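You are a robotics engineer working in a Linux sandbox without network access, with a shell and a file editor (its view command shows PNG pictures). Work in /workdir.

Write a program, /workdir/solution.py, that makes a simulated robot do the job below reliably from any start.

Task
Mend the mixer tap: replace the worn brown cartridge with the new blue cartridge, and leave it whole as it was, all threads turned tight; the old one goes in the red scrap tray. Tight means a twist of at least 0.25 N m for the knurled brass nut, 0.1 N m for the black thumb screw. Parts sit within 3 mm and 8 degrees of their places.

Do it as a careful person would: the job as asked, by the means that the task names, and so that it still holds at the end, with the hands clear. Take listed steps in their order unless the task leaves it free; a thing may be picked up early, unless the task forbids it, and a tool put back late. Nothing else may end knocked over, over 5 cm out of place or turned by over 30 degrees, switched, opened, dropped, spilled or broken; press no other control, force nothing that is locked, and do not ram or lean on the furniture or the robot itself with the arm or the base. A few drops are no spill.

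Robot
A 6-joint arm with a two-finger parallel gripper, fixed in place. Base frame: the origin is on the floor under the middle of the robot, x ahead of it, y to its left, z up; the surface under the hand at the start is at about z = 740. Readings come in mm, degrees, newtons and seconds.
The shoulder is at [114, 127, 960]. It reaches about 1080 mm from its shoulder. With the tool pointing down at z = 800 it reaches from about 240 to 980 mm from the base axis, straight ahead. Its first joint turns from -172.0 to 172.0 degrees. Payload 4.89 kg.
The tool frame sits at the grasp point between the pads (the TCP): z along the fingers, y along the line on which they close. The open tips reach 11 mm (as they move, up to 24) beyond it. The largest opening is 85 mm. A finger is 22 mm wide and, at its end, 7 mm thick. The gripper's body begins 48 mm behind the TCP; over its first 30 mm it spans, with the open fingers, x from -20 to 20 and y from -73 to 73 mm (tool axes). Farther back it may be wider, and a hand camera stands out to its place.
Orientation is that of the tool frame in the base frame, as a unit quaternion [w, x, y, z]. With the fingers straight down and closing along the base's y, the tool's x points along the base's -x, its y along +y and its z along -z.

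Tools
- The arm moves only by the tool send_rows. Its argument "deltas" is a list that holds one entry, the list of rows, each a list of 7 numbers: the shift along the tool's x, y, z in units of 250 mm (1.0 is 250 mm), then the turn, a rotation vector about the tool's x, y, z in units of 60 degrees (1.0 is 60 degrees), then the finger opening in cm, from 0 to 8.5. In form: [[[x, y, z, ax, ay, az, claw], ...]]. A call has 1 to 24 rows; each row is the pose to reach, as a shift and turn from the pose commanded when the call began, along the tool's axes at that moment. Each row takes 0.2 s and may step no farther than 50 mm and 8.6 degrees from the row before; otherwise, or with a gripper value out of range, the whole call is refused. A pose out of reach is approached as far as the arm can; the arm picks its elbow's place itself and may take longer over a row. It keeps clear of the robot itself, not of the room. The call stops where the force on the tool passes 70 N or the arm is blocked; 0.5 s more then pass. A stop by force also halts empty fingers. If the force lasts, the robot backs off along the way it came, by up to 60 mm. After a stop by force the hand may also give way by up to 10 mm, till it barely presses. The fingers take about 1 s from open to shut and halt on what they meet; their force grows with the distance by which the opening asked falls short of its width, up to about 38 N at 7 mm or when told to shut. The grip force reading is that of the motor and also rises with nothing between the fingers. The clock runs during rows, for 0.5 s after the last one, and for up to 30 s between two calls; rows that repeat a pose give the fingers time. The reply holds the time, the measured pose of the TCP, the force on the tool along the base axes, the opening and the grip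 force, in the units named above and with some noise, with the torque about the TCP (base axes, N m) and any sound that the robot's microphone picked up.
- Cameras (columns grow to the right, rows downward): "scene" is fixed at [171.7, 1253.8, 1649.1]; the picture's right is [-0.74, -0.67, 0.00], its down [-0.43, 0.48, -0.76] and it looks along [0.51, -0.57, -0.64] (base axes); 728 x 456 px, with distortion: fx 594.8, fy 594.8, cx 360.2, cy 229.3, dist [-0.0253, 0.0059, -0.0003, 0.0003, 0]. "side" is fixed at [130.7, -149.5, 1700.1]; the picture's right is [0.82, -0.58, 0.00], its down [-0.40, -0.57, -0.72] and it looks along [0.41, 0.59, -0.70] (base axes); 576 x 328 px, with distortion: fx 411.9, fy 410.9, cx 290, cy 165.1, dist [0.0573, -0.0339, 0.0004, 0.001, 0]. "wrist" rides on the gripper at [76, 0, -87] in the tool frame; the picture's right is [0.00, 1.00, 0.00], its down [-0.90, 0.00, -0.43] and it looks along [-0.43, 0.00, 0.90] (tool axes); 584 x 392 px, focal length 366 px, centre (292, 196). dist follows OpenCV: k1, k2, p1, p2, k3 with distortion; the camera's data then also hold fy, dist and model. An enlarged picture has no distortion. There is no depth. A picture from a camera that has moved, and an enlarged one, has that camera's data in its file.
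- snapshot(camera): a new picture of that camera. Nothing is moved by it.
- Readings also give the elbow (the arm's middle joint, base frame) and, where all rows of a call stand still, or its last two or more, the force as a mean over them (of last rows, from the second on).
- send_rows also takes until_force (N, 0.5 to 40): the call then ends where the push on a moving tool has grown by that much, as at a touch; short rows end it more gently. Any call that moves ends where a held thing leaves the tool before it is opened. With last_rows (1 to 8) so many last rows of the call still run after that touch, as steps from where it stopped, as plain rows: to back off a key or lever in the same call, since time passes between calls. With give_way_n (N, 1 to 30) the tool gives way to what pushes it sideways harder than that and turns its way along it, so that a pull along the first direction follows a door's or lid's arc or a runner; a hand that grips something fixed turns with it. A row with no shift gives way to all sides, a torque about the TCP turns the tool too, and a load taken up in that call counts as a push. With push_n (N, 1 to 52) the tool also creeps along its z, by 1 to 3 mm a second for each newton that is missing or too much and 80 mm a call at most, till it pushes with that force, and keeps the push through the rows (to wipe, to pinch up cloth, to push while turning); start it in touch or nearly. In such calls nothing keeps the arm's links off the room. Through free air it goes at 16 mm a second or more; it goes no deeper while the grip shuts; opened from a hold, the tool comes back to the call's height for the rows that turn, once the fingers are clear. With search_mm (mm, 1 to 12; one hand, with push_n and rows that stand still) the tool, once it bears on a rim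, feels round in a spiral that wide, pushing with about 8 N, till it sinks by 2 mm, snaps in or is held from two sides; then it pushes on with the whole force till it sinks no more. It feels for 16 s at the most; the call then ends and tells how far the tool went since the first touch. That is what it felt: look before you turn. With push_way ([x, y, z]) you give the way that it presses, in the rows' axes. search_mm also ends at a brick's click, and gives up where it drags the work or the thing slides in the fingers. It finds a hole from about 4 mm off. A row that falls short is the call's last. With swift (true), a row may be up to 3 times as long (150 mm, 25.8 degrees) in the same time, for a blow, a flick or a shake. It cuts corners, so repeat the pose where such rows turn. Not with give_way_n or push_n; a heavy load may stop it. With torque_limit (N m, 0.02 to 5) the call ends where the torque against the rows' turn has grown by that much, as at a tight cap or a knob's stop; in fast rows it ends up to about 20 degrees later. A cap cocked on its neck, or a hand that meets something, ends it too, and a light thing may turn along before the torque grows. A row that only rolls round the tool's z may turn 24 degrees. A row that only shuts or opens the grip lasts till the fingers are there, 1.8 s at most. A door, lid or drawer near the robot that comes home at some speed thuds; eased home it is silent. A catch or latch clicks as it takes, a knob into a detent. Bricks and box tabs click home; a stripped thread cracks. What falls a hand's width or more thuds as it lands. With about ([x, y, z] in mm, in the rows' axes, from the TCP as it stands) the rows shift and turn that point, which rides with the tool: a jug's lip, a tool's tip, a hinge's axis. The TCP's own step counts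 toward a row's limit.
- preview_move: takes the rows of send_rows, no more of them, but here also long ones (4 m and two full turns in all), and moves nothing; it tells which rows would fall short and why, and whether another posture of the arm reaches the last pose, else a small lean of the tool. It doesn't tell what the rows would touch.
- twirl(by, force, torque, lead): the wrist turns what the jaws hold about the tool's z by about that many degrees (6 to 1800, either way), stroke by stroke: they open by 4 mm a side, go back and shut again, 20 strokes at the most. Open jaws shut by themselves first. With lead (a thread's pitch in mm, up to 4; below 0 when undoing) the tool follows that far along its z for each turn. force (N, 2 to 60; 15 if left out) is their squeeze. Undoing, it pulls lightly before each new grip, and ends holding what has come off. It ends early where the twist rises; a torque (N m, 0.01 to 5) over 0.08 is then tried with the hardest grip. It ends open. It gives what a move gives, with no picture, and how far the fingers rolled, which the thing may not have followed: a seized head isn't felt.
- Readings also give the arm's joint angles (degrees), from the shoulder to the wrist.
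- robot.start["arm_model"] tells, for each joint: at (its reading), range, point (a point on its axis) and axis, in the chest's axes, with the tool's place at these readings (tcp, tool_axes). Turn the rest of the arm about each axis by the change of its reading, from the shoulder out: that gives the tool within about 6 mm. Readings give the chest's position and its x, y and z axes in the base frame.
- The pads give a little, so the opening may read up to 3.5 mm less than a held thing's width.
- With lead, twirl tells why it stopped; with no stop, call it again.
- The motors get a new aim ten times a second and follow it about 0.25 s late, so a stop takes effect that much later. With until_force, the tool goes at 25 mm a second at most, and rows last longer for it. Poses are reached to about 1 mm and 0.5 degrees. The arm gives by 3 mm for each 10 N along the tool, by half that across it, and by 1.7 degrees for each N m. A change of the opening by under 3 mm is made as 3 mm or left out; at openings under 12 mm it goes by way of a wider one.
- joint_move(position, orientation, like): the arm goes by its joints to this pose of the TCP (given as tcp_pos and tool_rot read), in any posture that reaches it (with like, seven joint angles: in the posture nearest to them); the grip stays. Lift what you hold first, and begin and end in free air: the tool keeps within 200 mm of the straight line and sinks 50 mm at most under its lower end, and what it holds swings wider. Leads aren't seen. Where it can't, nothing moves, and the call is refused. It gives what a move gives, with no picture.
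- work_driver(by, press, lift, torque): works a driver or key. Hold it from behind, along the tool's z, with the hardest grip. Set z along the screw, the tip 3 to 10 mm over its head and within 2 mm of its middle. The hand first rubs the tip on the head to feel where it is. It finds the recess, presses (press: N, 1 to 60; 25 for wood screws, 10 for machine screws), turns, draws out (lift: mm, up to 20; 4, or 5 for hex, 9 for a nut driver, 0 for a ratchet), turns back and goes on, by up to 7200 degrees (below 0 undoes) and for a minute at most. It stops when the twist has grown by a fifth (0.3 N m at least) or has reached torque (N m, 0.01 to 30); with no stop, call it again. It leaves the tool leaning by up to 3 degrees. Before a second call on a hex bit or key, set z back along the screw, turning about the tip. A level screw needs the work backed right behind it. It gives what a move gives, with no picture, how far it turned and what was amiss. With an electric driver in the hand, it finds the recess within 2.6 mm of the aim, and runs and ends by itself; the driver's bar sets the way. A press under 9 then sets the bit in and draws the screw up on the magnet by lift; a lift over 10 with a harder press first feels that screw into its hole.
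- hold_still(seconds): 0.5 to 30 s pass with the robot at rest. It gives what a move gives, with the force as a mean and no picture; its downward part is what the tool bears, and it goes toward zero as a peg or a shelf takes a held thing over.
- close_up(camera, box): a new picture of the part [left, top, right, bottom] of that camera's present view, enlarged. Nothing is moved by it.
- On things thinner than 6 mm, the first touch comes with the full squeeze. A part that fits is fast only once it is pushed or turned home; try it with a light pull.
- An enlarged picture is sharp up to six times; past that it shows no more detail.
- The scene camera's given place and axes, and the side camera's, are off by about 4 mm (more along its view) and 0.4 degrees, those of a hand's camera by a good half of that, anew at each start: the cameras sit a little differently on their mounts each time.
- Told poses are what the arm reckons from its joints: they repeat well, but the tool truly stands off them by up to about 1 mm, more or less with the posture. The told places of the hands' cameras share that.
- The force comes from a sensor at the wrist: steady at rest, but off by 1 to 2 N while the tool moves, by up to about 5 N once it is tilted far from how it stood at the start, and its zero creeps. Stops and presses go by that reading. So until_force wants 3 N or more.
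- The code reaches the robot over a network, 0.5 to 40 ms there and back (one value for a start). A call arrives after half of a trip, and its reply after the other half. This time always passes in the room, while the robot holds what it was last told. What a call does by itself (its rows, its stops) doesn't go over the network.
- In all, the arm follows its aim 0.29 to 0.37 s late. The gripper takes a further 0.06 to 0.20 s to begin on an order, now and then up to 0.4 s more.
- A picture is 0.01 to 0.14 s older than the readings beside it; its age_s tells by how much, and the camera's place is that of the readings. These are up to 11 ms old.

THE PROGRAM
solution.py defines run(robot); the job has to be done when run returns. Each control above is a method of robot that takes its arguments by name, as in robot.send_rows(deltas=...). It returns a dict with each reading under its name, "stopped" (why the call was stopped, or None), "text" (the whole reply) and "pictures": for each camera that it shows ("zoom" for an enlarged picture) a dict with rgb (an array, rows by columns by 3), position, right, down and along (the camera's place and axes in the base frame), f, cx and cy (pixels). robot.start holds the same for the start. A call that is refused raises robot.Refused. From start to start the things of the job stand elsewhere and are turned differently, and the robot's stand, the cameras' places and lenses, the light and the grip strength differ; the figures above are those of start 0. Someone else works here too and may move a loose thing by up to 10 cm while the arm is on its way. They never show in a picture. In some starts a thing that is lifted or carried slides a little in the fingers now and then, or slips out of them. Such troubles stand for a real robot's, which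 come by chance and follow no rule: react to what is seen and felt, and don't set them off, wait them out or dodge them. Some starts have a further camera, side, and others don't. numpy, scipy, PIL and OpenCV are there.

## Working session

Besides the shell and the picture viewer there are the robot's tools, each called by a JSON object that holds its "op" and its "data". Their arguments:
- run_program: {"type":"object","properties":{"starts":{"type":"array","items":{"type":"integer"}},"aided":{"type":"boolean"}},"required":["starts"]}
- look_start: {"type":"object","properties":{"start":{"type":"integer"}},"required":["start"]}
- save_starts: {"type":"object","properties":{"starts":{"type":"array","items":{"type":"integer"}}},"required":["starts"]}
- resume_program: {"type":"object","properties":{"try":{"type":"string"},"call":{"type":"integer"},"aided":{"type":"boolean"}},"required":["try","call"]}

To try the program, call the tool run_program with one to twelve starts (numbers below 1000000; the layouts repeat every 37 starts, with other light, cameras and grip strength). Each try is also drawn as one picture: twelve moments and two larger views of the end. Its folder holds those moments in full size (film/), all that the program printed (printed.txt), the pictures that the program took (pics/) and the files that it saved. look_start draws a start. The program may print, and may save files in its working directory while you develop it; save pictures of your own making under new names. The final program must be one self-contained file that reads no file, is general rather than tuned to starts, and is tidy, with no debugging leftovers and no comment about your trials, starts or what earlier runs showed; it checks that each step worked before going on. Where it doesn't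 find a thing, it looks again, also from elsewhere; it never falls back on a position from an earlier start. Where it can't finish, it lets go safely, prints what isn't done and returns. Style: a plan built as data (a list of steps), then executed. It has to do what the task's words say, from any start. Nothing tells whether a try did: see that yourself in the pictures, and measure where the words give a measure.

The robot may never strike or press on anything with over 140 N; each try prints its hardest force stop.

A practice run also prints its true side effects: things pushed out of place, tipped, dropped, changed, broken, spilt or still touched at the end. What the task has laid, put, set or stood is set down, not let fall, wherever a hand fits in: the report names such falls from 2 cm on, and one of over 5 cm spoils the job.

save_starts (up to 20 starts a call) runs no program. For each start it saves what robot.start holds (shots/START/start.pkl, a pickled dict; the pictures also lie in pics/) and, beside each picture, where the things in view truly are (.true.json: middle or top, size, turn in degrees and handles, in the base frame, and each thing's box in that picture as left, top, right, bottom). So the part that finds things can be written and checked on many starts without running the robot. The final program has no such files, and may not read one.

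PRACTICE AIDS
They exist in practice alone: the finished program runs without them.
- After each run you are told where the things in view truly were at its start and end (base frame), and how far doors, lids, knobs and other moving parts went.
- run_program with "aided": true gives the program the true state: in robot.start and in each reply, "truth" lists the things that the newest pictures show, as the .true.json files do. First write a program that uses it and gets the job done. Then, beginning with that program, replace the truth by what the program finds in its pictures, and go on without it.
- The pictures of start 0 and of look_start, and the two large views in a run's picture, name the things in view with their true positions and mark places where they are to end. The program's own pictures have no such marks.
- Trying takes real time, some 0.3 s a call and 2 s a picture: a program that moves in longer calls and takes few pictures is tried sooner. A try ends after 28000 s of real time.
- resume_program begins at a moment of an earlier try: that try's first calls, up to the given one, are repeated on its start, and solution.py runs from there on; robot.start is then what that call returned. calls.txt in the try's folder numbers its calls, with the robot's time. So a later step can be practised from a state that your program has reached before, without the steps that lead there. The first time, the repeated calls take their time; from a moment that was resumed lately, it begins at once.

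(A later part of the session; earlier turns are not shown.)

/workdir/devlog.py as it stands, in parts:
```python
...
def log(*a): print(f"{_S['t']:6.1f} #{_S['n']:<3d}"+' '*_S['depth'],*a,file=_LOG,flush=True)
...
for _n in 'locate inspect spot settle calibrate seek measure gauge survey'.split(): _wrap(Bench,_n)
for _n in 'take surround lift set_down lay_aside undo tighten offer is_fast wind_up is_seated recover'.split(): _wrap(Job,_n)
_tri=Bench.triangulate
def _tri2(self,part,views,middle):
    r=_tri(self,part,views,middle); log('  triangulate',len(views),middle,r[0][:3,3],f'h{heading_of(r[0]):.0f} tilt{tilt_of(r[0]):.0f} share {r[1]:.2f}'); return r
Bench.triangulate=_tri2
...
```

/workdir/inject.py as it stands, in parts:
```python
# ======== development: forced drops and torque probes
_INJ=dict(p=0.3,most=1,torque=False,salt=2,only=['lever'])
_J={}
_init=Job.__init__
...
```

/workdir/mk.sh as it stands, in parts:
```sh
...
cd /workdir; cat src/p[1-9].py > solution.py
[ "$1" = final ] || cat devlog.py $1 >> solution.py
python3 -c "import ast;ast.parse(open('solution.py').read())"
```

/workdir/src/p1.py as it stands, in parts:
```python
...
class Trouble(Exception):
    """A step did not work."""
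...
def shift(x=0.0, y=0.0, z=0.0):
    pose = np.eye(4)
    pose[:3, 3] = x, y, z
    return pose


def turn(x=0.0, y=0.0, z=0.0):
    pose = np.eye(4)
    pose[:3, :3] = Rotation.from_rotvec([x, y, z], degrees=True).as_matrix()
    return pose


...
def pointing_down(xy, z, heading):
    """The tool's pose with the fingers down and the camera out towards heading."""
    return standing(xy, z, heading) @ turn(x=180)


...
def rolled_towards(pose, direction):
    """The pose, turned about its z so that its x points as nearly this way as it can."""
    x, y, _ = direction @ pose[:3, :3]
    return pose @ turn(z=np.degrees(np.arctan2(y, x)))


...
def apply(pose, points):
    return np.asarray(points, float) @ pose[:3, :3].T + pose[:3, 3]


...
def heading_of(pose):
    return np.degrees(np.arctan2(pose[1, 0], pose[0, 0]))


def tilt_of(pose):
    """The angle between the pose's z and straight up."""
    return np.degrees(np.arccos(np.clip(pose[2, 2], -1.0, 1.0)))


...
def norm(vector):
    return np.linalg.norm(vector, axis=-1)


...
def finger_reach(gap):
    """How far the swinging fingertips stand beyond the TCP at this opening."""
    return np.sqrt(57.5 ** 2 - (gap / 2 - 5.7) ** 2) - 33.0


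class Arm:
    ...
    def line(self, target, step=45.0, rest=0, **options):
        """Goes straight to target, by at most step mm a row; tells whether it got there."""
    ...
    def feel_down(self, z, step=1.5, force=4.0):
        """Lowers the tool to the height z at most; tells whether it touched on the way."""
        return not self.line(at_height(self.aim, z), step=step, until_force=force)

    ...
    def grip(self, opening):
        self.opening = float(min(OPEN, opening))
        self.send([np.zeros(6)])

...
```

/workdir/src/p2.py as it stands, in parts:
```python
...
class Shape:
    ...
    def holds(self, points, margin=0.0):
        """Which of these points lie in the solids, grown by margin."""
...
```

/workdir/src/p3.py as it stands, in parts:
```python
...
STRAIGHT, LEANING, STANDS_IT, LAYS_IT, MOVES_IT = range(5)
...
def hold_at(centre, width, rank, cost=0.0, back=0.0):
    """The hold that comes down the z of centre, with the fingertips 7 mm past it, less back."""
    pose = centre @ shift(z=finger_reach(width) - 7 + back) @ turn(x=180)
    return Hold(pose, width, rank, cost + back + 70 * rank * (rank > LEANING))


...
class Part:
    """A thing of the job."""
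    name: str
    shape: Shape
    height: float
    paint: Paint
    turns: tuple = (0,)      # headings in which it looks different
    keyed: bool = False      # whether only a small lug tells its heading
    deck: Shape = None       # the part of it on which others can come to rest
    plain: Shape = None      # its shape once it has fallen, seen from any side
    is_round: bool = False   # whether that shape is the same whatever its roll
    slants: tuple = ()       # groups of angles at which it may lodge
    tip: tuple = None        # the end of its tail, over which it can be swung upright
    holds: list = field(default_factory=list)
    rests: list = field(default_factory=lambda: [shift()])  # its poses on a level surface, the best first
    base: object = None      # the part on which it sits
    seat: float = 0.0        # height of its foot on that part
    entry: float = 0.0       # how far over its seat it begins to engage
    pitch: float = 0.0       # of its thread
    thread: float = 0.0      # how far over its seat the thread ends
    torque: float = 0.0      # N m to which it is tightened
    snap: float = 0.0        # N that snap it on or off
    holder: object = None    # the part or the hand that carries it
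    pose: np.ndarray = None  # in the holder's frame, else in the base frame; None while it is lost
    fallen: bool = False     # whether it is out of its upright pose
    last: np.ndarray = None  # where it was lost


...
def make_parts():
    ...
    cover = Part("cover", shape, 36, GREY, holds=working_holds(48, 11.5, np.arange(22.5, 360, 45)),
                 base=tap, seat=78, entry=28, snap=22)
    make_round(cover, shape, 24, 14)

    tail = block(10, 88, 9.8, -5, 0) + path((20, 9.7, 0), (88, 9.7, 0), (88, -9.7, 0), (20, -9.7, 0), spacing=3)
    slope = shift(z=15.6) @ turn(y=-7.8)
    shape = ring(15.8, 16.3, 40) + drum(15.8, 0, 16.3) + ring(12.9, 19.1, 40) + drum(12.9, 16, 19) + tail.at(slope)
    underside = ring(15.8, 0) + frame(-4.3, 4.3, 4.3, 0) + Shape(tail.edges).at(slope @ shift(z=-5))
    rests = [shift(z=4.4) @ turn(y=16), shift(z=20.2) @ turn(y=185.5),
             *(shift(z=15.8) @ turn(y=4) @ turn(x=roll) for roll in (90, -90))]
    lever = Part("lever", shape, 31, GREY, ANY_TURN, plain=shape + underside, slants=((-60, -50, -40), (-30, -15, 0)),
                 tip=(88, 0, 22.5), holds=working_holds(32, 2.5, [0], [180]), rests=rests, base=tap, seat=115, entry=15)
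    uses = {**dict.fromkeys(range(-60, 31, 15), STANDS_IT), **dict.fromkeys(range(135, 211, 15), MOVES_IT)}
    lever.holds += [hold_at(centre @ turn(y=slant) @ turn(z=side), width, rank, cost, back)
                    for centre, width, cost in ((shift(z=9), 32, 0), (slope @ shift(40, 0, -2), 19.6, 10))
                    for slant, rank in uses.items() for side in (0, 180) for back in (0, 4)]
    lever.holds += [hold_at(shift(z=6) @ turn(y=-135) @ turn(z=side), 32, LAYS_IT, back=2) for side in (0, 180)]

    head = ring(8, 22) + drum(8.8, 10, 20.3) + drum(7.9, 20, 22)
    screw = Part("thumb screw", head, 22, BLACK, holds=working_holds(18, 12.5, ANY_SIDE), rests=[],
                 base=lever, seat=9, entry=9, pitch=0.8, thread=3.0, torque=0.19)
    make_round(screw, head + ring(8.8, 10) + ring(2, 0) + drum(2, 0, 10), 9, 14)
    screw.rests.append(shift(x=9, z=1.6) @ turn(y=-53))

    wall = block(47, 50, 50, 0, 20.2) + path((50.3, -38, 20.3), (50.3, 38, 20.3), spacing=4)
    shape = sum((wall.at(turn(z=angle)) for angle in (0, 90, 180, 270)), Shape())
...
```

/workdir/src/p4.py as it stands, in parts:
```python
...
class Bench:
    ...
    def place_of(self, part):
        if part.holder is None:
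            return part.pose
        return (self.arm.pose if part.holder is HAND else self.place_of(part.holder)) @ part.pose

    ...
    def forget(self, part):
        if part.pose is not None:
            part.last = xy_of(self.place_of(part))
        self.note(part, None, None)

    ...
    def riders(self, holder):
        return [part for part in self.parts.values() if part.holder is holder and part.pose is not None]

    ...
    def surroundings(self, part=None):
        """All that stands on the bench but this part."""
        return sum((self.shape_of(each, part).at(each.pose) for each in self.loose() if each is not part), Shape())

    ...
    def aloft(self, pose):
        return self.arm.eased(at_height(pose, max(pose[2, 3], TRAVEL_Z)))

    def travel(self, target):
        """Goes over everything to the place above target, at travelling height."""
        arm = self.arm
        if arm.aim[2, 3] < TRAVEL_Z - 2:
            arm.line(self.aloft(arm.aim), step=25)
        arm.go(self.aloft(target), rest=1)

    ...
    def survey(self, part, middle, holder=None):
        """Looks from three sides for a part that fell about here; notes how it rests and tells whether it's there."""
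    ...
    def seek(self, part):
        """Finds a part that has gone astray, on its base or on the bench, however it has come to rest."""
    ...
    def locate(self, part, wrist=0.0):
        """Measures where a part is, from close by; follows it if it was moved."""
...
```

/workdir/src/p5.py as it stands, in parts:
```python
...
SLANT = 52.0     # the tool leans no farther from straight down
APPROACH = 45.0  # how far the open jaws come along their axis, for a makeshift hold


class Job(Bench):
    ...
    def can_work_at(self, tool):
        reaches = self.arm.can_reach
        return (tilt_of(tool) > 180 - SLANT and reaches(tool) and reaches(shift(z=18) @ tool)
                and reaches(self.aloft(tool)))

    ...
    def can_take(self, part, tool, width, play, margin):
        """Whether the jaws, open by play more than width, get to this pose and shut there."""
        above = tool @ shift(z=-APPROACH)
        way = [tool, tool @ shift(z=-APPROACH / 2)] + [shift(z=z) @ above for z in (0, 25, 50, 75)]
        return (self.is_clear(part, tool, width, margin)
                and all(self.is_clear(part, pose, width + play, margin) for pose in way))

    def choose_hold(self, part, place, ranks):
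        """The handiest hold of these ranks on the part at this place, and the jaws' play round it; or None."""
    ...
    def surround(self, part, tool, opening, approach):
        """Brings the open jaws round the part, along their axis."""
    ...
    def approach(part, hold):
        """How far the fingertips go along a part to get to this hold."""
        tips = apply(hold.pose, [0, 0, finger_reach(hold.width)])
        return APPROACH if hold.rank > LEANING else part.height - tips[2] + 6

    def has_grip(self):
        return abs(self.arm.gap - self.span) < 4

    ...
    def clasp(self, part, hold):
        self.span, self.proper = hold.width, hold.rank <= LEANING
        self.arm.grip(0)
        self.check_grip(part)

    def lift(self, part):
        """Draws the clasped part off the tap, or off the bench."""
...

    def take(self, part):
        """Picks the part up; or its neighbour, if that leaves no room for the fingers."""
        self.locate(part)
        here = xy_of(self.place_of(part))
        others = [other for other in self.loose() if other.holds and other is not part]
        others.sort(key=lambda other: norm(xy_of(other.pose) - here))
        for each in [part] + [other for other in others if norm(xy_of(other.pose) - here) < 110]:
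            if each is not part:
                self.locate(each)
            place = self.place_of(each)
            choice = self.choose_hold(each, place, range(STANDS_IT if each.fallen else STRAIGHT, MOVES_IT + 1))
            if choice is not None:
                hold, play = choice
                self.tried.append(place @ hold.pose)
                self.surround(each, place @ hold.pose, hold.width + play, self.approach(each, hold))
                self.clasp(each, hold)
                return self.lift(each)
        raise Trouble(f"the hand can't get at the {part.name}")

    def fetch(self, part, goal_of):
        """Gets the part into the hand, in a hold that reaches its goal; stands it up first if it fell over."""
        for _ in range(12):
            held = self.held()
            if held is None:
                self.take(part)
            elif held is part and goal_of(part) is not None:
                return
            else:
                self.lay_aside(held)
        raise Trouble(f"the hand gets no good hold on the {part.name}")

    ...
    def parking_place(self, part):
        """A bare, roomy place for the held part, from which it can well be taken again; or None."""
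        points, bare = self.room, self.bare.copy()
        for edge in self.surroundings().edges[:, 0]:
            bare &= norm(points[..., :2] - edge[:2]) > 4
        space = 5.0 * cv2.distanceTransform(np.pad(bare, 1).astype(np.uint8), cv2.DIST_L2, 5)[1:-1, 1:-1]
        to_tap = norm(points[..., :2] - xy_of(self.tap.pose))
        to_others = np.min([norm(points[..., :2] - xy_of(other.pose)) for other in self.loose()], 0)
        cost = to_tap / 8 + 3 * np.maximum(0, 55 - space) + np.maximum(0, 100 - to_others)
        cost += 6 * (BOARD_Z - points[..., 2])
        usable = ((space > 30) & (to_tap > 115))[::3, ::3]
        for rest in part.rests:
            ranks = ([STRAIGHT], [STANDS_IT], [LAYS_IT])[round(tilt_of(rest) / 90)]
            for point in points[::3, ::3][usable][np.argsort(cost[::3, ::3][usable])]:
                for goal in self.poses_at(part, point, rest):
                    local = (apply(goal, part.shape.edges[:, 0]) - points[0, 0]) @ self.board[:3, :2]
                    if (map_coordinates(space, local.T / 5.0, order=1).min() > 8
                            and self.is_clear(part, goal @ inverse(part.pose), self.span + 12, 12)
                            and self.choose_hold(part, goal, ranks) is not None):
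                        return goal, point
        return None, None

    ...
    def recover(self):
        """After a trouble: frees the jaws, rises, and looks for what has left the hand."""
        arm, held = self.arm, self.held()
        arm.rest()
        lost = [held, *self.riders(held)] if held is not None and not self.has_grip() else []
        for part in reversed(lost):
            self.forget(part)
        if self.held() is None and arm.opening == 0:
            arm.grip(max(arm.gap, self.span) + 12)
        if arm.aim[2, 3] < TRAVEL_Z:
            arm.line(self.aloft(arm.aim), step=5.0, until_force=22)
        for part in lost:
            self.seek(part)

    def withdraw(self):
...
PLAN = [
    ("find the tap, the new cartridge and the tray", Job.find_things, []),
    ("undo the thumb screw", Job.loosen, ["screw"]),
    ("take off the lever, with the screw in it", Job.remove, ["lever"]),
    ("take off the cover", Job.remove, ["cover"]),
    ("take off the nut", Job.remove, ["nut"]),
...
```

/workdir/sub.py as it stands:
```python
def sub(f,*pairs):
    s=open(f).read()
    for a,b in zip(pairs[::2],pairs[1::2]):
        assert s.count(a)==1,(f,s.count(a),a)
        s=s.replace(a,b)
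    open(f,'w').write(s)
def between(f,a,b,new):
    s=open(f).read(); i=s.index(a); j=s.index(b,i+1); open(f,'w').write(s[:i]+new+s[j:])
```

```bash
cd /workdir && diff src_v6/p5.py src/p5.py; cat e.py e5.py
```

```text
35c35
<                 and np.all(z > np.where(off_board, 170, 70)) and not others.holds(wrist, 65).any())
---
>                 and np.all(z > np.where(off_board, 140, 70)) and not others.holds(wrist, 65).any())
113c113
<             place, part.fallen = rolled_towards(place, -start[:3, 2]) if part.plain else place, True
---
>             place, part.fallen = rolled_towards(place, -start[:3, 2]) if part.is_round else place, True
exec(open('rp.py').read())
import sys
T=(('026_start52',90,'lever'),('026_start56',113,'lever'),('026_start58',90,'lever'),('026_start54',86,'lever'),('026_start57',85,'lever'),('026_start61',440,'lever'),('026_start53',117,'lever'),('026_start57',115,'lever'),('026_start60',123,'screw'),('026_start51',118,'screw'),('026_start55',158,'screw'),('025_start44',372,'cover'))
ims=[]
for r,n,key in T[int(sys.argv[1])::2]:
    j,L,P=setup(r)
    for k in {'lever':['lever','screw'],'screw':['screw','lever'],'cover':['cover','lever','screw','new']}[key]: j.note(j.parts[k],None,None)
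    ns=[k for k in sorted(P) if k<=n and 'zoom' not in P[k]][-3:]
    mid=nums(re.search(r'#%d +triangulate 3 \[([^\]]*)\]'%n,L)[1])
    V=[view(P[k],85,j.error) for k in ns]
    for v in V: v.others=(v.others+j.surroundings()).bulk()
    p=j.parts[key]; p.fallen=True; t0=time.time()
    pose=j.triangulate(p,V,mid)
    if pose is None: print(r,key,None); continue
    share=fit(p.plain,pose,V,(1,1,1,1,1,0),windows=(.7,))[2]
    print(r,key,f'{time.time()-t0:.0f}s',round(share,2),round(tilt_of(pose)),apply(pose,MID[key]),j.is_resting(p,pose),flush=True)
    c=V[0].project(apply(pose,MID[key])); x,y=int(np.clip(c[0]-90,0,584-180)),int(np.clip(c[1]-90,0,392-180))
    ims.append(draw(V[0],p.plain,pose,2)[2*y:2*y+360,2*x:2*x+360])
save(ims,5,f'v/a{sys.argv[1]}.png')
exec(open('rp.py').read())
import sys
for s in (51,52,54,55,57,61):
    j,L,P=setup(f'026_start{s}')
    for key,pat,n0 in (('lever','tap lever',0),('screw','black thumb screw',0)):
        ms=list(re.finditer(r'#(\d+) +TRUTH '+pat+r' .* -> \[([^\]]*)\] (\S+) (\S+)',L)); m=[m for m in ms if int(m[1])<80][-1]; c=nums(m[2]); p=j.parts[key]
        if key=='lever':
            j.note(j.parts['screw'],None,None); j.note(p,None,None)
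        for k in sorted(P):
            if 'wrist' not in P[k] or k<int(m[1]): continue
            v=view(P[k],85,j.error); q=v.project(c); j.arm.pose=v.tool; j.arm.gap=85
            if v.tool[2,3]>1090 and 10<q[0]<574 and 10<q[1]<300:
                t=time.time(); ls=j.leads(p,v); print(s,key,c,m[4],f'{time.time()-t:.0f}s',[(round(norm(apply(l,MID[key])[:2]-c[:2])),round(tilt_of(l))) for l in ls],flush=True)
                if key=='lever' and ls: j.note(p,None,ls[0],tilt_of(ls[0])>45)
                break
```

```bash
cd /workdir && cat > ed1.py <<'EOF'
from sub import *
sub('devlog.py',"""log('  triangulate',len(views),middle,r[0][:3,3],f'h{heading_of(r[0]):.0f} tilt{tilt_of(r[0]):.0f} share {r[1]:.2f}'); return r""",
 """log('  triangulate',len(views),middle,r is not None and f'{r[:3,3]} h{heading_of(r):.0f} tilt{tilt_of(r):.0f}'); return r""",
 "wind_up is_seated recover'","wind_up is_seated recover drag'")
sub('src/p3.py',"""    tip: tuple = None        # the end of its tail, over which it can be swung upright
""","""    topples: bool = False    # whether a fingertip has to tip it from its side onto its foot
""",
"""    rests = [shift(z=4.4) @ turn(y=16), shift(z=20.2) @ turn(y=185.5),
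             *(shift(z=15.8) @ turn(y=4) @ turn(x=roll) for roll in (90, -90))]
""","""    rests = [shift(z=4.4) @ turn(y=16), *(shift(z=15.8) @ turn(y=4) @ turn(x=roll) for roll in (90, -90)),
             shift(z=20.2) @ turn(y=185.5)]
""",
"""                 tip=(88, 0, 22.5), holds=""","""                 topples=True, holds=""",
"""    lever.holds += [hold_at(shift(z=6) @ turn(y=-135) @ turn(z=side), 32, LAYS_IT, back=2) for side in (0, 180)]
""","""    lever.holds += [hold_at(shift(z=-1) @ turn(z=side) @ turn(y=slant), 32, LAYS_IT)
                    for side in (90, -90) for slant in (135, -135)]
""")
between('src/p5.py','    def take(self, part):','    def fetch(self, part, goal_of):','''    def drag(self, part):
        """Draws a part along with the shut fingertips: out into the open, or over onto its foot."""
        arm, place, others = self.arm, self.place_of(part), self.surroundings(part)
        points, middle = apply(place, part.plain.edges[:, 0]), apply(place, [0, 0, part.height / 2])
        top = points[norm(points[:, :2] - middle[:2]) < 25, 2].max()

        def crowding(way):
            crowded = [others.holds(points + share * way, margin).mean() for share, margin in ((0.3, 0), (1, 20))]
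            return sum(crowded) + 0.05 * way @ place[:3, 2] / DRAW

        for way in sorted((apply(turn(z=heading), [DRAW, 0, 0]) for heading in range(0, 360, 15)), key=crowding):
            for side in (0, 180, 90, -90):
                tool = rolled_towards(pointing_down(middle, top + finger_reach(0), 0), way) @ turn(z=side)
                if all(self.can_work_at(pose) and self.can_take(part, pose, 0, 0, 2)
                       for pose in (tool, shift(*way) @ tool)):
                    self.travel(tool)
                    arm.grip(0)
                    arm.line(shift(z=20) @ tool, step=30)
                    arm.feel_down(tool[2, 3] - 5)
                    arm.line(shift(*way) @ shift(z=-0.5) @ arm.aim, step=3.0, until_force=30)
                    arm.line(self.aloft(arm.aim), step=15, rest=1)
                    self.forget(part)
                    return self.survey(part, middle + way / 2)
        raise Trouble(f"the hand can't get at the {part.name}")

    def take(self, part):
        """Picks the part up, or else shifts it so that it can be picked up."""
        self.locate(part)
        place = self.place_of(part)
        choice = self.choose_hold(part, place, range(STANDS_IT if part.fallen else STRAIGHT, MOVES_IT + 1))
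        if choice is None:
            return self.drag(part)
        hold, play = choice
        self.tried.append(place @ hold.pose)
        self.surround(part, place @ hold.pose, hold.width + play, self.approach(part, hold))
        self.clasp(part, hold)
        self.lift(part)

''')
sub('src/p5.py',"""APPROACH = 45.0  # how far the open jaws come along their axis, for a makeshift hold
""","""APPROACH = 45.0  # how far the open jaws come along their axis, for a makeshift hold
DRAW = 36.0      # how far a part is dragged at a time
""",
"""        lost = [held, *self.riders(held)] if held is not None and not self.has_grip() else []
        for part in reversed(lost):
            self.forget(part)
""","""        is_lost = held is not None and not self.has_grip()
        for part in [*self.riders(held), held] if is_lost else []:
            self.forget(part)
""",
"""        for part in lost:
            self.seek(part)
""","""        if is_lost:
            self.seek(held)
""",
"""                            and self.choose_hold(part, goal, ranks) is not None):
""","""                            and (part.topples and ranks == [STANDS_IT] or self.choose_hold(part, goal, ranks))):
""")
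EOF
python3 ed1.py && ./mk.sh inject.py && python3 undef.py
```

```text
undefined set()
attrs set()
unused {'__add__', 'run'} set()
long []
```

```bash
cd /workdir && cat > ed2.py <<'EOF'
from sub import *
sub('src/p5.py',"""        if choice is None:
            return self.drag(part)
""","""        if choice is None and part.holder is None:
            return self.drag(part)
        if choice is None:
            raise Trouble(f"the hand can't get at the {part.name} on the tap")
""")
sub('inject.py',"_INJ=dict(p=0.3,most=1,torque=False,salt=2,only=['lever'])\n","_INJ=dict(p=0.3,most=1,torque=False,salt=2,only=['lever'],plan=(0,1,2,9,10,12))\nif _INJ['plan']: PLAN[:]=[PLAN[i] for i in _INJ['plan']]\n")
EOF
python3 ed2.py && ./mk.sh inject.py && python3 undef.py
```

```text
undefined set()
attrs set()
unused {'__add__', 'run'} set()
long []
```

{"op": "run_program", "data": {"starts": [50,51,52,53,54,55,56,57,58,61,62,63], "aided": true}}

```text
start 50: the program ran to its end; ended at 289 s after 160 calls; force stops 0; side effects: none; picture: runs/027_start50/film.png
truly, at the start (base frame, mm): mixer tap middle [779.0, 426.0, 794.0], turned -75.0 degrees; blue cartridge middle [900.0, 293.0, 778.0], turned 134.0 degrees; tap lever middle [773.0, 424.0, 879.0], turned -75.0 degrees; chrome cover middle [808.0, 434.0, 845.0], turned -75.0 degrees; black thumb screw middle [808.0, 434.0, 884.0], turned -75.0 degrees; scrap top [795.0, 181.0, 753.0], turned 21.0 degrees
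truly, at the end (base frame, mm): mixer tap middle [779.0, 425.0, 794.0], turned -75.0 degrees; blue cartridge middle [900.0, 293.0, 778.0], turned 134.0 degrees; tap lever middle [773.0, 424.0, 879.0], turned -75.0 degrees; chrome cover middle [808.0, 433.0, 845.0], turned -75.0 degrees; black thumb screw middle [808.0, 433.0, 884.0], turned 140.0 degrees; scrap top [795.0, 181.0, 753.0], turned 21.0 degrees; green work board middle [837.0, 403.0, 754.0], turned -92.0 degrees; red scrap tray middle [795.0, 181.0, 760.0], turned 21.0 degrees
The tap is mended.

start 51: the program ran to its end; ended at 1249 s after 690 calls; force stops 0; side effects: mx screw is still touched; picture: runs/027_start51/film.png
truly, at the start (base frame, mm): mixer tap middle [706.0, 354.0, 794.0], turned -40.0 degrees; blue cartridge middle [807.0, 206.0, 778.0], turned -110.0 degrees; tap lever middle [702.0, 349.0, 879.0], turned -40.0 degrees; chrome cover middle [725.0, 377.0, 845.0], turned -40.0 degrees; black thumb screw middle [725.0, 377.0, 884.0], turned -40.0 degrees; scrap top [672.0, 63.0, 753.0], turned 98.0 degrees; red scrap tray middle [672.0, 63.0, 760.0], turned 98.0 degrees
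truly, at the end (base frame, mm): mixer tap middle [706.0, 354.0, 794.0], turned -40.0 degrees; blue cartridge middle [807.0, 206.0, 778.0], turned -110.0 degrees; tap lever middle [701.0, 349.0, 876.0], turned -40.0 degrees; chrome cover middle [725.0, 377.0, 845.0], turned -40.0 degrees; black thumb screw middle [710.0, 516.0, 911.0], turned 130.0 degrees; scrap top [672.0, 63.0, 753.0], turned 98.0 degrees; green work board middle [731.0, 297.0, 754.0], turned -87.0 degrees; orange t-shirt middle [736.0, 773.0, 770.0], its own corners (two of the hem, then the upper outer ends) [[704.0, 762.0, 748.0], [730.0, 755.0, 741.0], [794.0, 687.0, 741.0], [709.0, 873.0, 742.0]], the middle of its top edge [780.0, 790.0, 742.0], 22% lying open; leaflet middle [1006.0, 730.0, 873.0], turned -89.0 degrees
Could not take off the lever, with the screw in it: forced drop of the lever.
Could not turn the thumb screw tight: the fingers met something at the thumb screw.
Could not turn the thumb screw tight: the fingers met something at the thumb screw.
Could not turn the thumb screw tight: the thumb screw is no longer where it was.
Could not turn the thumb screw tight: the hand gets no good hold on the thumb screw.
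Could not turn the thumb screw tight: the hand gets no good hold on the thumb screw.
Could not turn the thumb screw tight: there is no room for the thumb screw.
Could not turn the thumb screw tight: there is no room for the thumb screw.
Could not turn the thumb screw tight: there is no room for the thumb screw.
Could not let go safely: there is no room for the thumb screw.
Could not let go safely: there is no room for the thumb screw.
Could not let go safely: there is no room for the thumb screw.
Could not let go safely: there is no room for the thumb screw.
Could not let go safely: there is no room for the thumb screw.
Could not let go safely: there is no room for the thumb screw.
Could not let go safely: there is no room for the thumb screw.
Could not let go safely: there is no room for the thumb screw.
Not done: turn the thumb screw tight; take the hand clear.

start 52: the program ran to its end; ended at 2021 s after 782 calls; force stops 0; side effects: none; picture: runs/027_start52/film.png
truly, at the start (base frame, mm): mixer tap middle [791.0, 217.0, 794.0], turned -76.0 degrees; blue cartridge middle [798.0, 107.0, 778.0], turned 76.0 degrees; tap lever middle [785.0, 216.0, 879.0], turned -76.0 degrees; chrome cover middle [820.0, 225.0, 845.0], turned -76.0 degrees; black thumb screw middle [820.0, 225.0, 884.0], turned -76.0 degrees; scrap top [784.0, 5.0, 753.0], turned -83.0 degrees
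truly, at the end (base frame, mm): mixer tap middle [791.0, 218.0, 794.0], turned -76.0 degrees; blue cartridge middle [798.0, 108.0, 778.0], turned 76.0 degrees; tap lever middle [784.0, 216.0, 876.0], turned -76.0 degrees; chrome cover middle [820.0, 225.0, 845.0], turned -76.0 degrees; black thumb screw middle [729.0, 194.0, 830.0], turned -49.0 degrees; worn brown cartridge middle [819.0, 225.0, 850.0], turned -76.0 degrees; scrap top [784.0, 5.0, 753.0], turned -83.0 degrees; green work board middle [797.0, 254.0, 754.0], turned -83.0 degrees; red scrap tray middle [784.0, 5.0, 760.0], turned -83.0 degrees
Could not take off the lever, with the screw in it: forced drop of the lever.
Could not turn the thumb screw tight: the thumb screw is nowhere to be seen.
Could not turn the thumb screw tight: the thumb screw is nowhere to be seen.
Could not turn the thumb screw tight: the thumb screw is nowhere to be seen.
Could not turn the thumb screw tight: the thumb screw is nowhere to be seen.
Could not turn the thumb screw tight: the thumb screw is nowhere to be seen.
Could not turn the thumb screw tight: the thumb screw is nowhere to be seen.
Could not turn the thumb screw tight: the thumb screw is nowhere to be seen.
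Could not turn the thumb screw tight: the thumb screw is nowhere to be seen.
Not done: turn the thumb screw tight; take the hand clear.

start 53: the program ran to its end; ended at 4020 s after 1038 calls; force stops 0; side effects: none; picture: runs/027_start53/film.png
truly, at the start (base frame, mm): mixer tap middle [718.0, 352.0, 794.0], turned -103.0 degrees; blue cartridge middle [777.0, 199.0, 778.0], turned 68.0 degrees; tap lever middle [712.0, 353.0, 879.0], turned -103.0 degrees; chrome cover middle [747.0, 345.0, 845.0], turned -103.0 degrees; black thumb screw middle [747.0, 345.0, 884.0], turned -103.0 degrees; scrap top [723.0, 61.0, 753.0], turned -90.0 degrees
truly, at the end (base frame, mm): mixer tap middle [718.0, 352.0, 794.0], turned -103.0 degrees; blue cartridge middle [777.0, 199.0, 778.0], turned 68.0 degrees; tap lever middle [733.0, 437.0, 763.0], turned -87.0 degrees; knurled brass nut middle [747.0, 345.0, 842.0], turned -103.0 degrees; chrome cover middle [747.0, 345.0, 845.0], turned -103.0 degrees; black thumb screw middle [796.0, 682.0, 749.0], turned -62.0 degrees; worn brown cartridge middle [746.0, 345.0, 850.0], turned -103.0 degrees; scrap top [723.0, 61.0, 753.0], turned -90.0 degrees; green work board middle [769.0, 306.0, 754.0], turned -90.0 degrees; red scrap tray middle [723.0, 61.0, 760.0], turned -90.0 degrees
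Could not take off the lever, with the screw in it: forced drop of the lever.
Could not put on the lever: the lever is nowhere to be seen.
Could not put on the lever: the lever is nowhere to be seen.
Could not put on the lever: the lever is nowhere to be seen.
Could not put on the lever: the lever is nowhere to be seen.
Could not put on the lever: the lever is nowhere to be seen.
Could not put on the lever: the lever is nowhere to be seen.
Could not put on the lever: the lever is nowhere to be seen.
Could not put on the lever: the lever is nowhere to be seen.
Not done: put on the lever; turn the thumb screw tight; take the hand clear.

start 54: the program ran to its end; ended at 2944 s after 770 calls; force stops 0; side effects: none; picture: runs/027_start54/film.png
truly, at the start (base frame, mm): mixer tap middle [695.0, 381.0, 794.0], turned -93.0 degrees; blue cartridge middle [746.0, 178.0, 778.0], turned -171.0 degrees; tap lever middle [689.0, 381.0, 879.0], turned -93.0 degrees; chrome cover middle [725.0, 379.0, 845.0], turned -93.0 degrees; black thumb screw middle [725.0, 379.0, 884.0], turned -93.0 degrees; scrap top [658.0, 87.0, 753.0], turned -86.0 degrees; red scrap tray middle [658.0, 87.0, 760.0], turned -86.0 degrees; green work board middle [687.0, 334.0, 754.0], turned -86.0 degrees
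truly, at the end (base frame, mm): mixer tap middle [695.0, 381.0, 794.0], turned -93.0 degrees; blue cartridge middle [746.0, 178.0, 778.0], turned -171.0 degrees; tap lever middle [720.0, 460.0, 761.0], turned -96.0 degrees; knurled brass nut middle [725.0, 379.0, 842.0], turned -93.0 degrees; chrome cover middle [725.0, 379.0, 845.0], turned -93.0 degrees; black thumb screw middle [733.0, 496.0, 758.0], turned 64.0 degrees; worn brown cartridge middle [724.0, 379.0, 850.0], turned -93.0 degrees; scrap top [658.0, 87.0, 753.0], turned -86.0 degrees; green work board middle [686.0, 334.0, 754.0], turned -86.0 degrees; red scrap tray middle [658.0, 87.0, 760.0], turned -86.0 degrees
Could not take off the lever, with the screw in it: forced drop of the lever.
Could not take off the lever, with the screw in it: the lever is nowhere to be seen.
Could not take off the lever, with the screw in it: the lever is nowhere to be seen.
Could not take off the lever, with the screw in it: the lever is nowhere to be seen.
Could not take off the lever, with the screw in it: the lever is nowhere to be seen.
Could not take off the lever, with the screw in it: the lever is nowhere to be seen.
Could not take off the lever, with the screw in it: the lever is nowhere to be seen.
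Could not take off the lever, with the screw in it: the lever is nowhere to be seen.
Not done: take off the lever, with the screw in it; put on the lever; turn the thumb screw tight; take the hand clear.

start 55: the program ran to its end; ended at 510 s after 267 calls; force stops 0; side effects: none; picture: runs/027_start55/film.png
truly, at the start (base frame, mm): mixer tap middle [693.0, 419.0, 794.0], turned -53.0 degrees; blue cartridge middle [698.0, 284.0, 778.0], turned -69.0 degrees; tap lever middle [688.0, 415.0, 879.0], turned -53.0 degrees; chrome cover middle [717.0, 437.0, 845.0], turned -53.0 degrees; black thumb screw middle [717.0, 437.0, 884.0], turned -53.0 degrees; scrap top [709.0, 175.0, 753.0], turned -14.0 degrees
truly, at the end (base frame, mm): mixer tap middle [692.0, 419.0, 794.0], turned -53.0 degrees; blue cartridge middle [698.0, 285.0, 778.0], turned -69.0 degrees; tap lever middle [624.0, 508.0, 758.0], turned 149.0 degrees; chrome cover middle [717.0, 437.0, 845.0], turned -53.0 degrees; black thumb screw middle [1016.0, 334.0, 749.0], turned 136.0 degrees; worn brown cartridge middle [716.0, 436.0, 850.0], turned -53.0 degrees; scrap top [709.0, 175.0, 753.0], turned -14.0 degrees; green work board middle [711.0, 400.0, 754.0], turned -89.0 degrees; red scrap tray middle [709.0, 175.0, 760.0], turned -14.0 degrees
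Could not take off the lever, with the screw in it: forced drop of the lever.
Could not put on the lever: the fingers met something at the lever.
Could not put on the lever: the fingers met something at the lever.
Could not put on the lever: the fingers met something at the lever.
Could not put on the lever: the fingers met something at the lever.
Could not put on the lever: the fingers met something at the lever.
Could not put on the lever: the fingers met something at the lever.
Could not put on the lever: the fingers met something at the lever.
Could not put on the lever: the fingers met something at the lever.
Not done: put on the lever; turn the thumb screw tight; take the hand clear.

start 56: the program ran to its end; ended at 529 s after 243 calls; force stops 0; side effects: none; picture: runs/027_start56/film.png
truly, at the start (base frame, mm): mixer tap middle [761.0, 279.0, 794.0], turned -64.0 degrees; blue cartridge middle [739.0, 133.0, 778.0], turned -106.0 degrees; tap lever middle [756.0, 277.0, 879.0], turned -64.0 degrees; chrome cover middle [788.0, 293.0, 845.0], turned -64.0 degrees; black thumb screw middle [788.0, 293.0, 884.0], turned -64.0 degrees; scrap top [748.0, 45.0, 753.0], turned -84.0 degrees; red scrap tray middle [748.0, 45.0, 760.0], turned -84.0 degrees; green work board middle [765.0, 294.0, 754.0], turned -84.0 degrees
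truly, at the end (base frame, mm): mixer tap middle [761.0, 280.0, 794.0], turned -64.0 degrees; blue cartridge middle [739.0, 133.0, 778.0], turned -106.0 degrees; tap lever middle [756.0, 277.0, 879.0], turned -64.0 degrees; chrome cover middle [789.0, 293.0, 845.0], turned -64.0 degrees; black thumb screw middle [789.0, 293.0, 884.0], turned 148.0 degrees; scrap top [748.0, 46.0, 753.0], turned -84.0 degrees; green work board middle [765.0, 294.0, 754.0], turned -84.0 degrees; red scrap tray middle [748.0, 46.0, 760.0], turned -84.0 degrees
Could not take off the lever, with the screw in it: forced drop of the lever.
The tap is mended.

start 57: the program ran to its end; ended at 1475 s after 455 calls; force stops 0; side effects: none; picture: runs/027_start57/film.png
truly, at the start (base frame, mm): mixer tap middle [804.0, 418.0, 794.0], turned -87.0 degrees; blue cartridge middle [795.0, 271.0, 778.0], turned -63.0 degrees; tap lever middle [798.0, 418.0, 879.0], turned -87.0 degrees; chrome cover middle [834.0, 420.0, 845.0], turned -87.0 degrees; black thumb screw middle [834.0, 420.0, 884.0], turned -87.0 degrees; scrap top [777.0, 119.0, 753.0], turned 41.0 degrees
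truly, at the end (base frame, mm): mixer tap middle [804.0, 418.0, 794.0], turned -87.0 degrees; blue cartridge middle [795.0, 271.0, 778.0], turned -63.0 degrees; tap lever middle [843.0, 527.0, 762.0], turned -165.0 degrees; chrome cover middle [834.0, 420.0, 845.0], turned -87.0 degrees; black thumb screw middle [885.0, 720.0, 749.0], turned -157.0 degrees; worn brown cartridge middle [832.0, 420.0, 850.0], turned -87.0 degrees; scrap top [777.0, 119.0, 753.0], turned 41.0 degrees; green work board middle [847.0, 348.0, 754.0], turned -90.0 degrees; red scrap tray middle [777.0, 119.0, 760.0], turned 41.0 degrees
Could not take off the lever, with the screw in it: forced drop of the lever.
Could not take off the lever, with the screw in it: the lever is nowhere to be seen.
Could not take off the lever, with the screw in it: the lever is nowhere to be seen.
Could not take off the lever, with the screw in it: the lever is nowhere to be seen.
Could not take off the lever, with the screw in it: the lever is nowhere to be seen.
Could not put on the lever: the hand can't get at the lever.
Could not put on the lever: the hand can't get at the lever.
Could not put on the lever: the hand can't get at the lever.
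Could not put on the lever: the hand can't get at the lever.
Could not put on the lever: the hand can't get at the lever.
Could not put on the lever: the hand can't get at the lever.
Could not put on the lever: the hand can't get at the lever.
Could not put on the lever: the hand can't get at the lever.
Not done: put on the lever; turn the thumb screw tight; take the hand clear.

start 58: the program ran to its end; ended at 392 s after 213 calls; force stops 0; side effects: none; picture: runs/027_start58/film.png
truly, at the start (base frame, mm): mixer tap middle [778.0, 476.0, 794.0], turned -96.0 degrees; blue cartridge middle [854.0, 316.0, 778.0], turned 127.0 degrees; tap lever middle [772.0, 477.0, 879.0], turned -96.0 degrees; chrome cover middle [808.0, 473.0, 845.0], turned -96.0 degrees; black thumb screw middle [808.0, 473.0, 884.0], turned -96.0 degrees; scrap top [773.0, 149.0, 753.0], turned -159.0 degrees
truly, at the end (base frame, mm): mixer tap middle [778.0, 476.0, 794.0], turned -96.0 degrees; blue cartridge middle [854.0, 317.0, 778.0], turned 127.0 degrees; tap lever middle [772.0, 477.0, 879.0], turned -97.0 degrees; chrome cover middle [808.0, 473.0, 845.0], turned -96.0 degrees; black thumb screw middle [808.0, 473.0, 884.0], turned 115.0 degrees; scrap top [773.0, 149.0, 753.0], turned -159.0 degrees; green work board middle [825.0, 380.0, 754.0], turned -88.0 degrees; red scrap tray middle [773.0, 149.0, 760.0], turned -159.0 degrees
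Could not take off the lever, with the screw in it: forced drop of the lever.
The tap is mended.

start 61: the program ran to its end; ended at 2067 s after 786 calls; force stops 0; side effects: none; picture: runs/027_start61/film.png
truly, at the start (base frame, mm): mixer tap middle [672.0, 402.0, 794.0], turned -104.0 degrees; blue cartridge middle [694.0, 229.0, 778.0], turned -8.0 degrees; tap lever middle [667.0, 403.0, 879.0], turned -104.0 degrees; chrome cover middle [702.0, 394.0, 845.0], turned -104.0 degrees; black thumb screw middle [702.0, 394.0, 884.0], turned -104.0 degrees; scrap top [675.0, 71.0, 753.0], turned -91.0 degrees
truly, at the end (base frame, mm): mixer tap middle [672.0, 402.0, 794.0], turned -104.0 degrees; blue cartridge middle [694.0, 229.0, 778.0], turned -8.0 degrees; tap lever middle [666.0, 403.0, 876.0], turned -104.0 degrees; chrome cover middle [702.0, 394.0, 845.0], turned -104.0 degrees; black thumb screw middle [675.0, 400.0, 892.0], turned 30.0 degrees; worn brown cartridge middle [700.0, 395.0, 850.0], turned -104.0 degrees; scrap top [675.0, 71.0, 753.0], turned -91.0 degrees; green work board middle [723.0, 315.0, 754.0], turned -91.0 degrees; red scrap tray middle [675.0, 71.0, 760.0], turned -91.0 degrees
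Could not take off the lever, with the screw in it: forced drop of the lever.
Could not turn the thumb screw tight: the thumb screw is nowhere to be seen.
Could not turn the thumb screw tight: the thumb screw is nowhere to be seen.
Could not turn the thumb screw tight: the thumb screw is nowhere to be seen.
Could not turn the thumb screw tight: the thumb screw is nowhere to be seen.
Could not turn the thumb screw tight: the thumb screw is nowhere to be seen.
Could not turn the thumb screw tight: the thumb screw is nowhere to be seen.
Could not turn the thumb screw tight: the thumb screw is nowhere to be seen.
Could not turn the thumb screw tight: the thumb screw is nowhere to be seen.
Not done: turn the thumb screw tight; take the hand clear.

start 62: the program ran to its end; ended at 705 s after 323 calls; force stops 0; side effects: none; picture: runs/027_start62/film.png
truly, at the start (base frame, mm): mixer tap middle [703.0, 503.0, 794.0], turned -105.0 degrees; blue cartridge middle [763.0, 350.0, 778.0], turned -96.0 degrees; tap lever middle [697.0, 505.0, 879.0], turned -105.0 degrees; chrome cover middle [732.0, 495.0, 845.0], turned -105.0 degrees; black thumb screw middle [732.0, 495.0, 884.0], turned -105.0 degrees; scrap top [707.0, 242.0, 753.0], turned -90.0 degrees
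truly, at the end (base frame, mm): mixer tap middle [703.0, 503.0, 794.0], turned -105.0 degrees; blue cartridge middle [763.0, 350.0, 778.0], turned -96.0 degrees; tap lever middle [697.0, 505.0, 879.0], turned -106.0 degrees; chrome cover middle [732.0, 495.0, 845.0], turned -105.0 degrees; black thumb screw middle [732.0, 495.0, 884.0], turned -103.0 degrees; scrap top [707.0, 242.0, 753.0], turned -90.0 degrees; green work board middle [753.0, 487.0, 754.0], turned -90.0 degrees; red scrap tray middle [707.0, 242.0, 760.0], turned -90.0 degrees
Could not put on the lever: forced drop of the lever.
The tap is mended.

start 63: the program ran to its end; ended at 465 s after 239 calls; force stops 0; side effects: none; picture: runs/027_start63/film.png
truly, at the start (base frame, mm): mixer tap middle [756.0, 424.0, 794.0], turned -77.0 degrees; blue cartridge middle [825.0, 305.0, 778.0], turned 170.0 degrees; tap lever middle [750.0, 422.0, 879.0], turned -77.0 degrees; chrome cover middle [786.0, 430.0, 845.0], turned -77.0 degrees; black thumb screw middle [786.0, 430.0, 884.0], turned -77.0 degrees; scrap top [733.0, 165.0, 753.0], turned -14.0 degrees
truly, at the end (base frame, mm): mixer tap middle [756.0, 424.0, 794.0], turned -78.0 degrees; blue cartridge middle [825.0, 305.0, 778.0], turned 170.0 degrees; tap lever middle [750.0, 422.0, 879.0], turned -78.0 degrees; chrome cover middle [786.0, 430.0, 845.0], turned -78.0 degrees; black thumb screw middle [786.0, 430.0, 884.0], turned 130.0 degrees; scrap top [733.0, 165.0, 753.0], turned -14.0 degrees; green work board middle [772.0, 389.0, 754.0], turned -91.0 degrees; red scrap tray middle [733.0, 165.0, 760.0], turned -14.0 degrees
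Could not take off the lever, with the screw in it: forced drop of the lever.
Could not take off the lever, with the screw in it: the lever isn't between the fingers.
The tap is mended.
```

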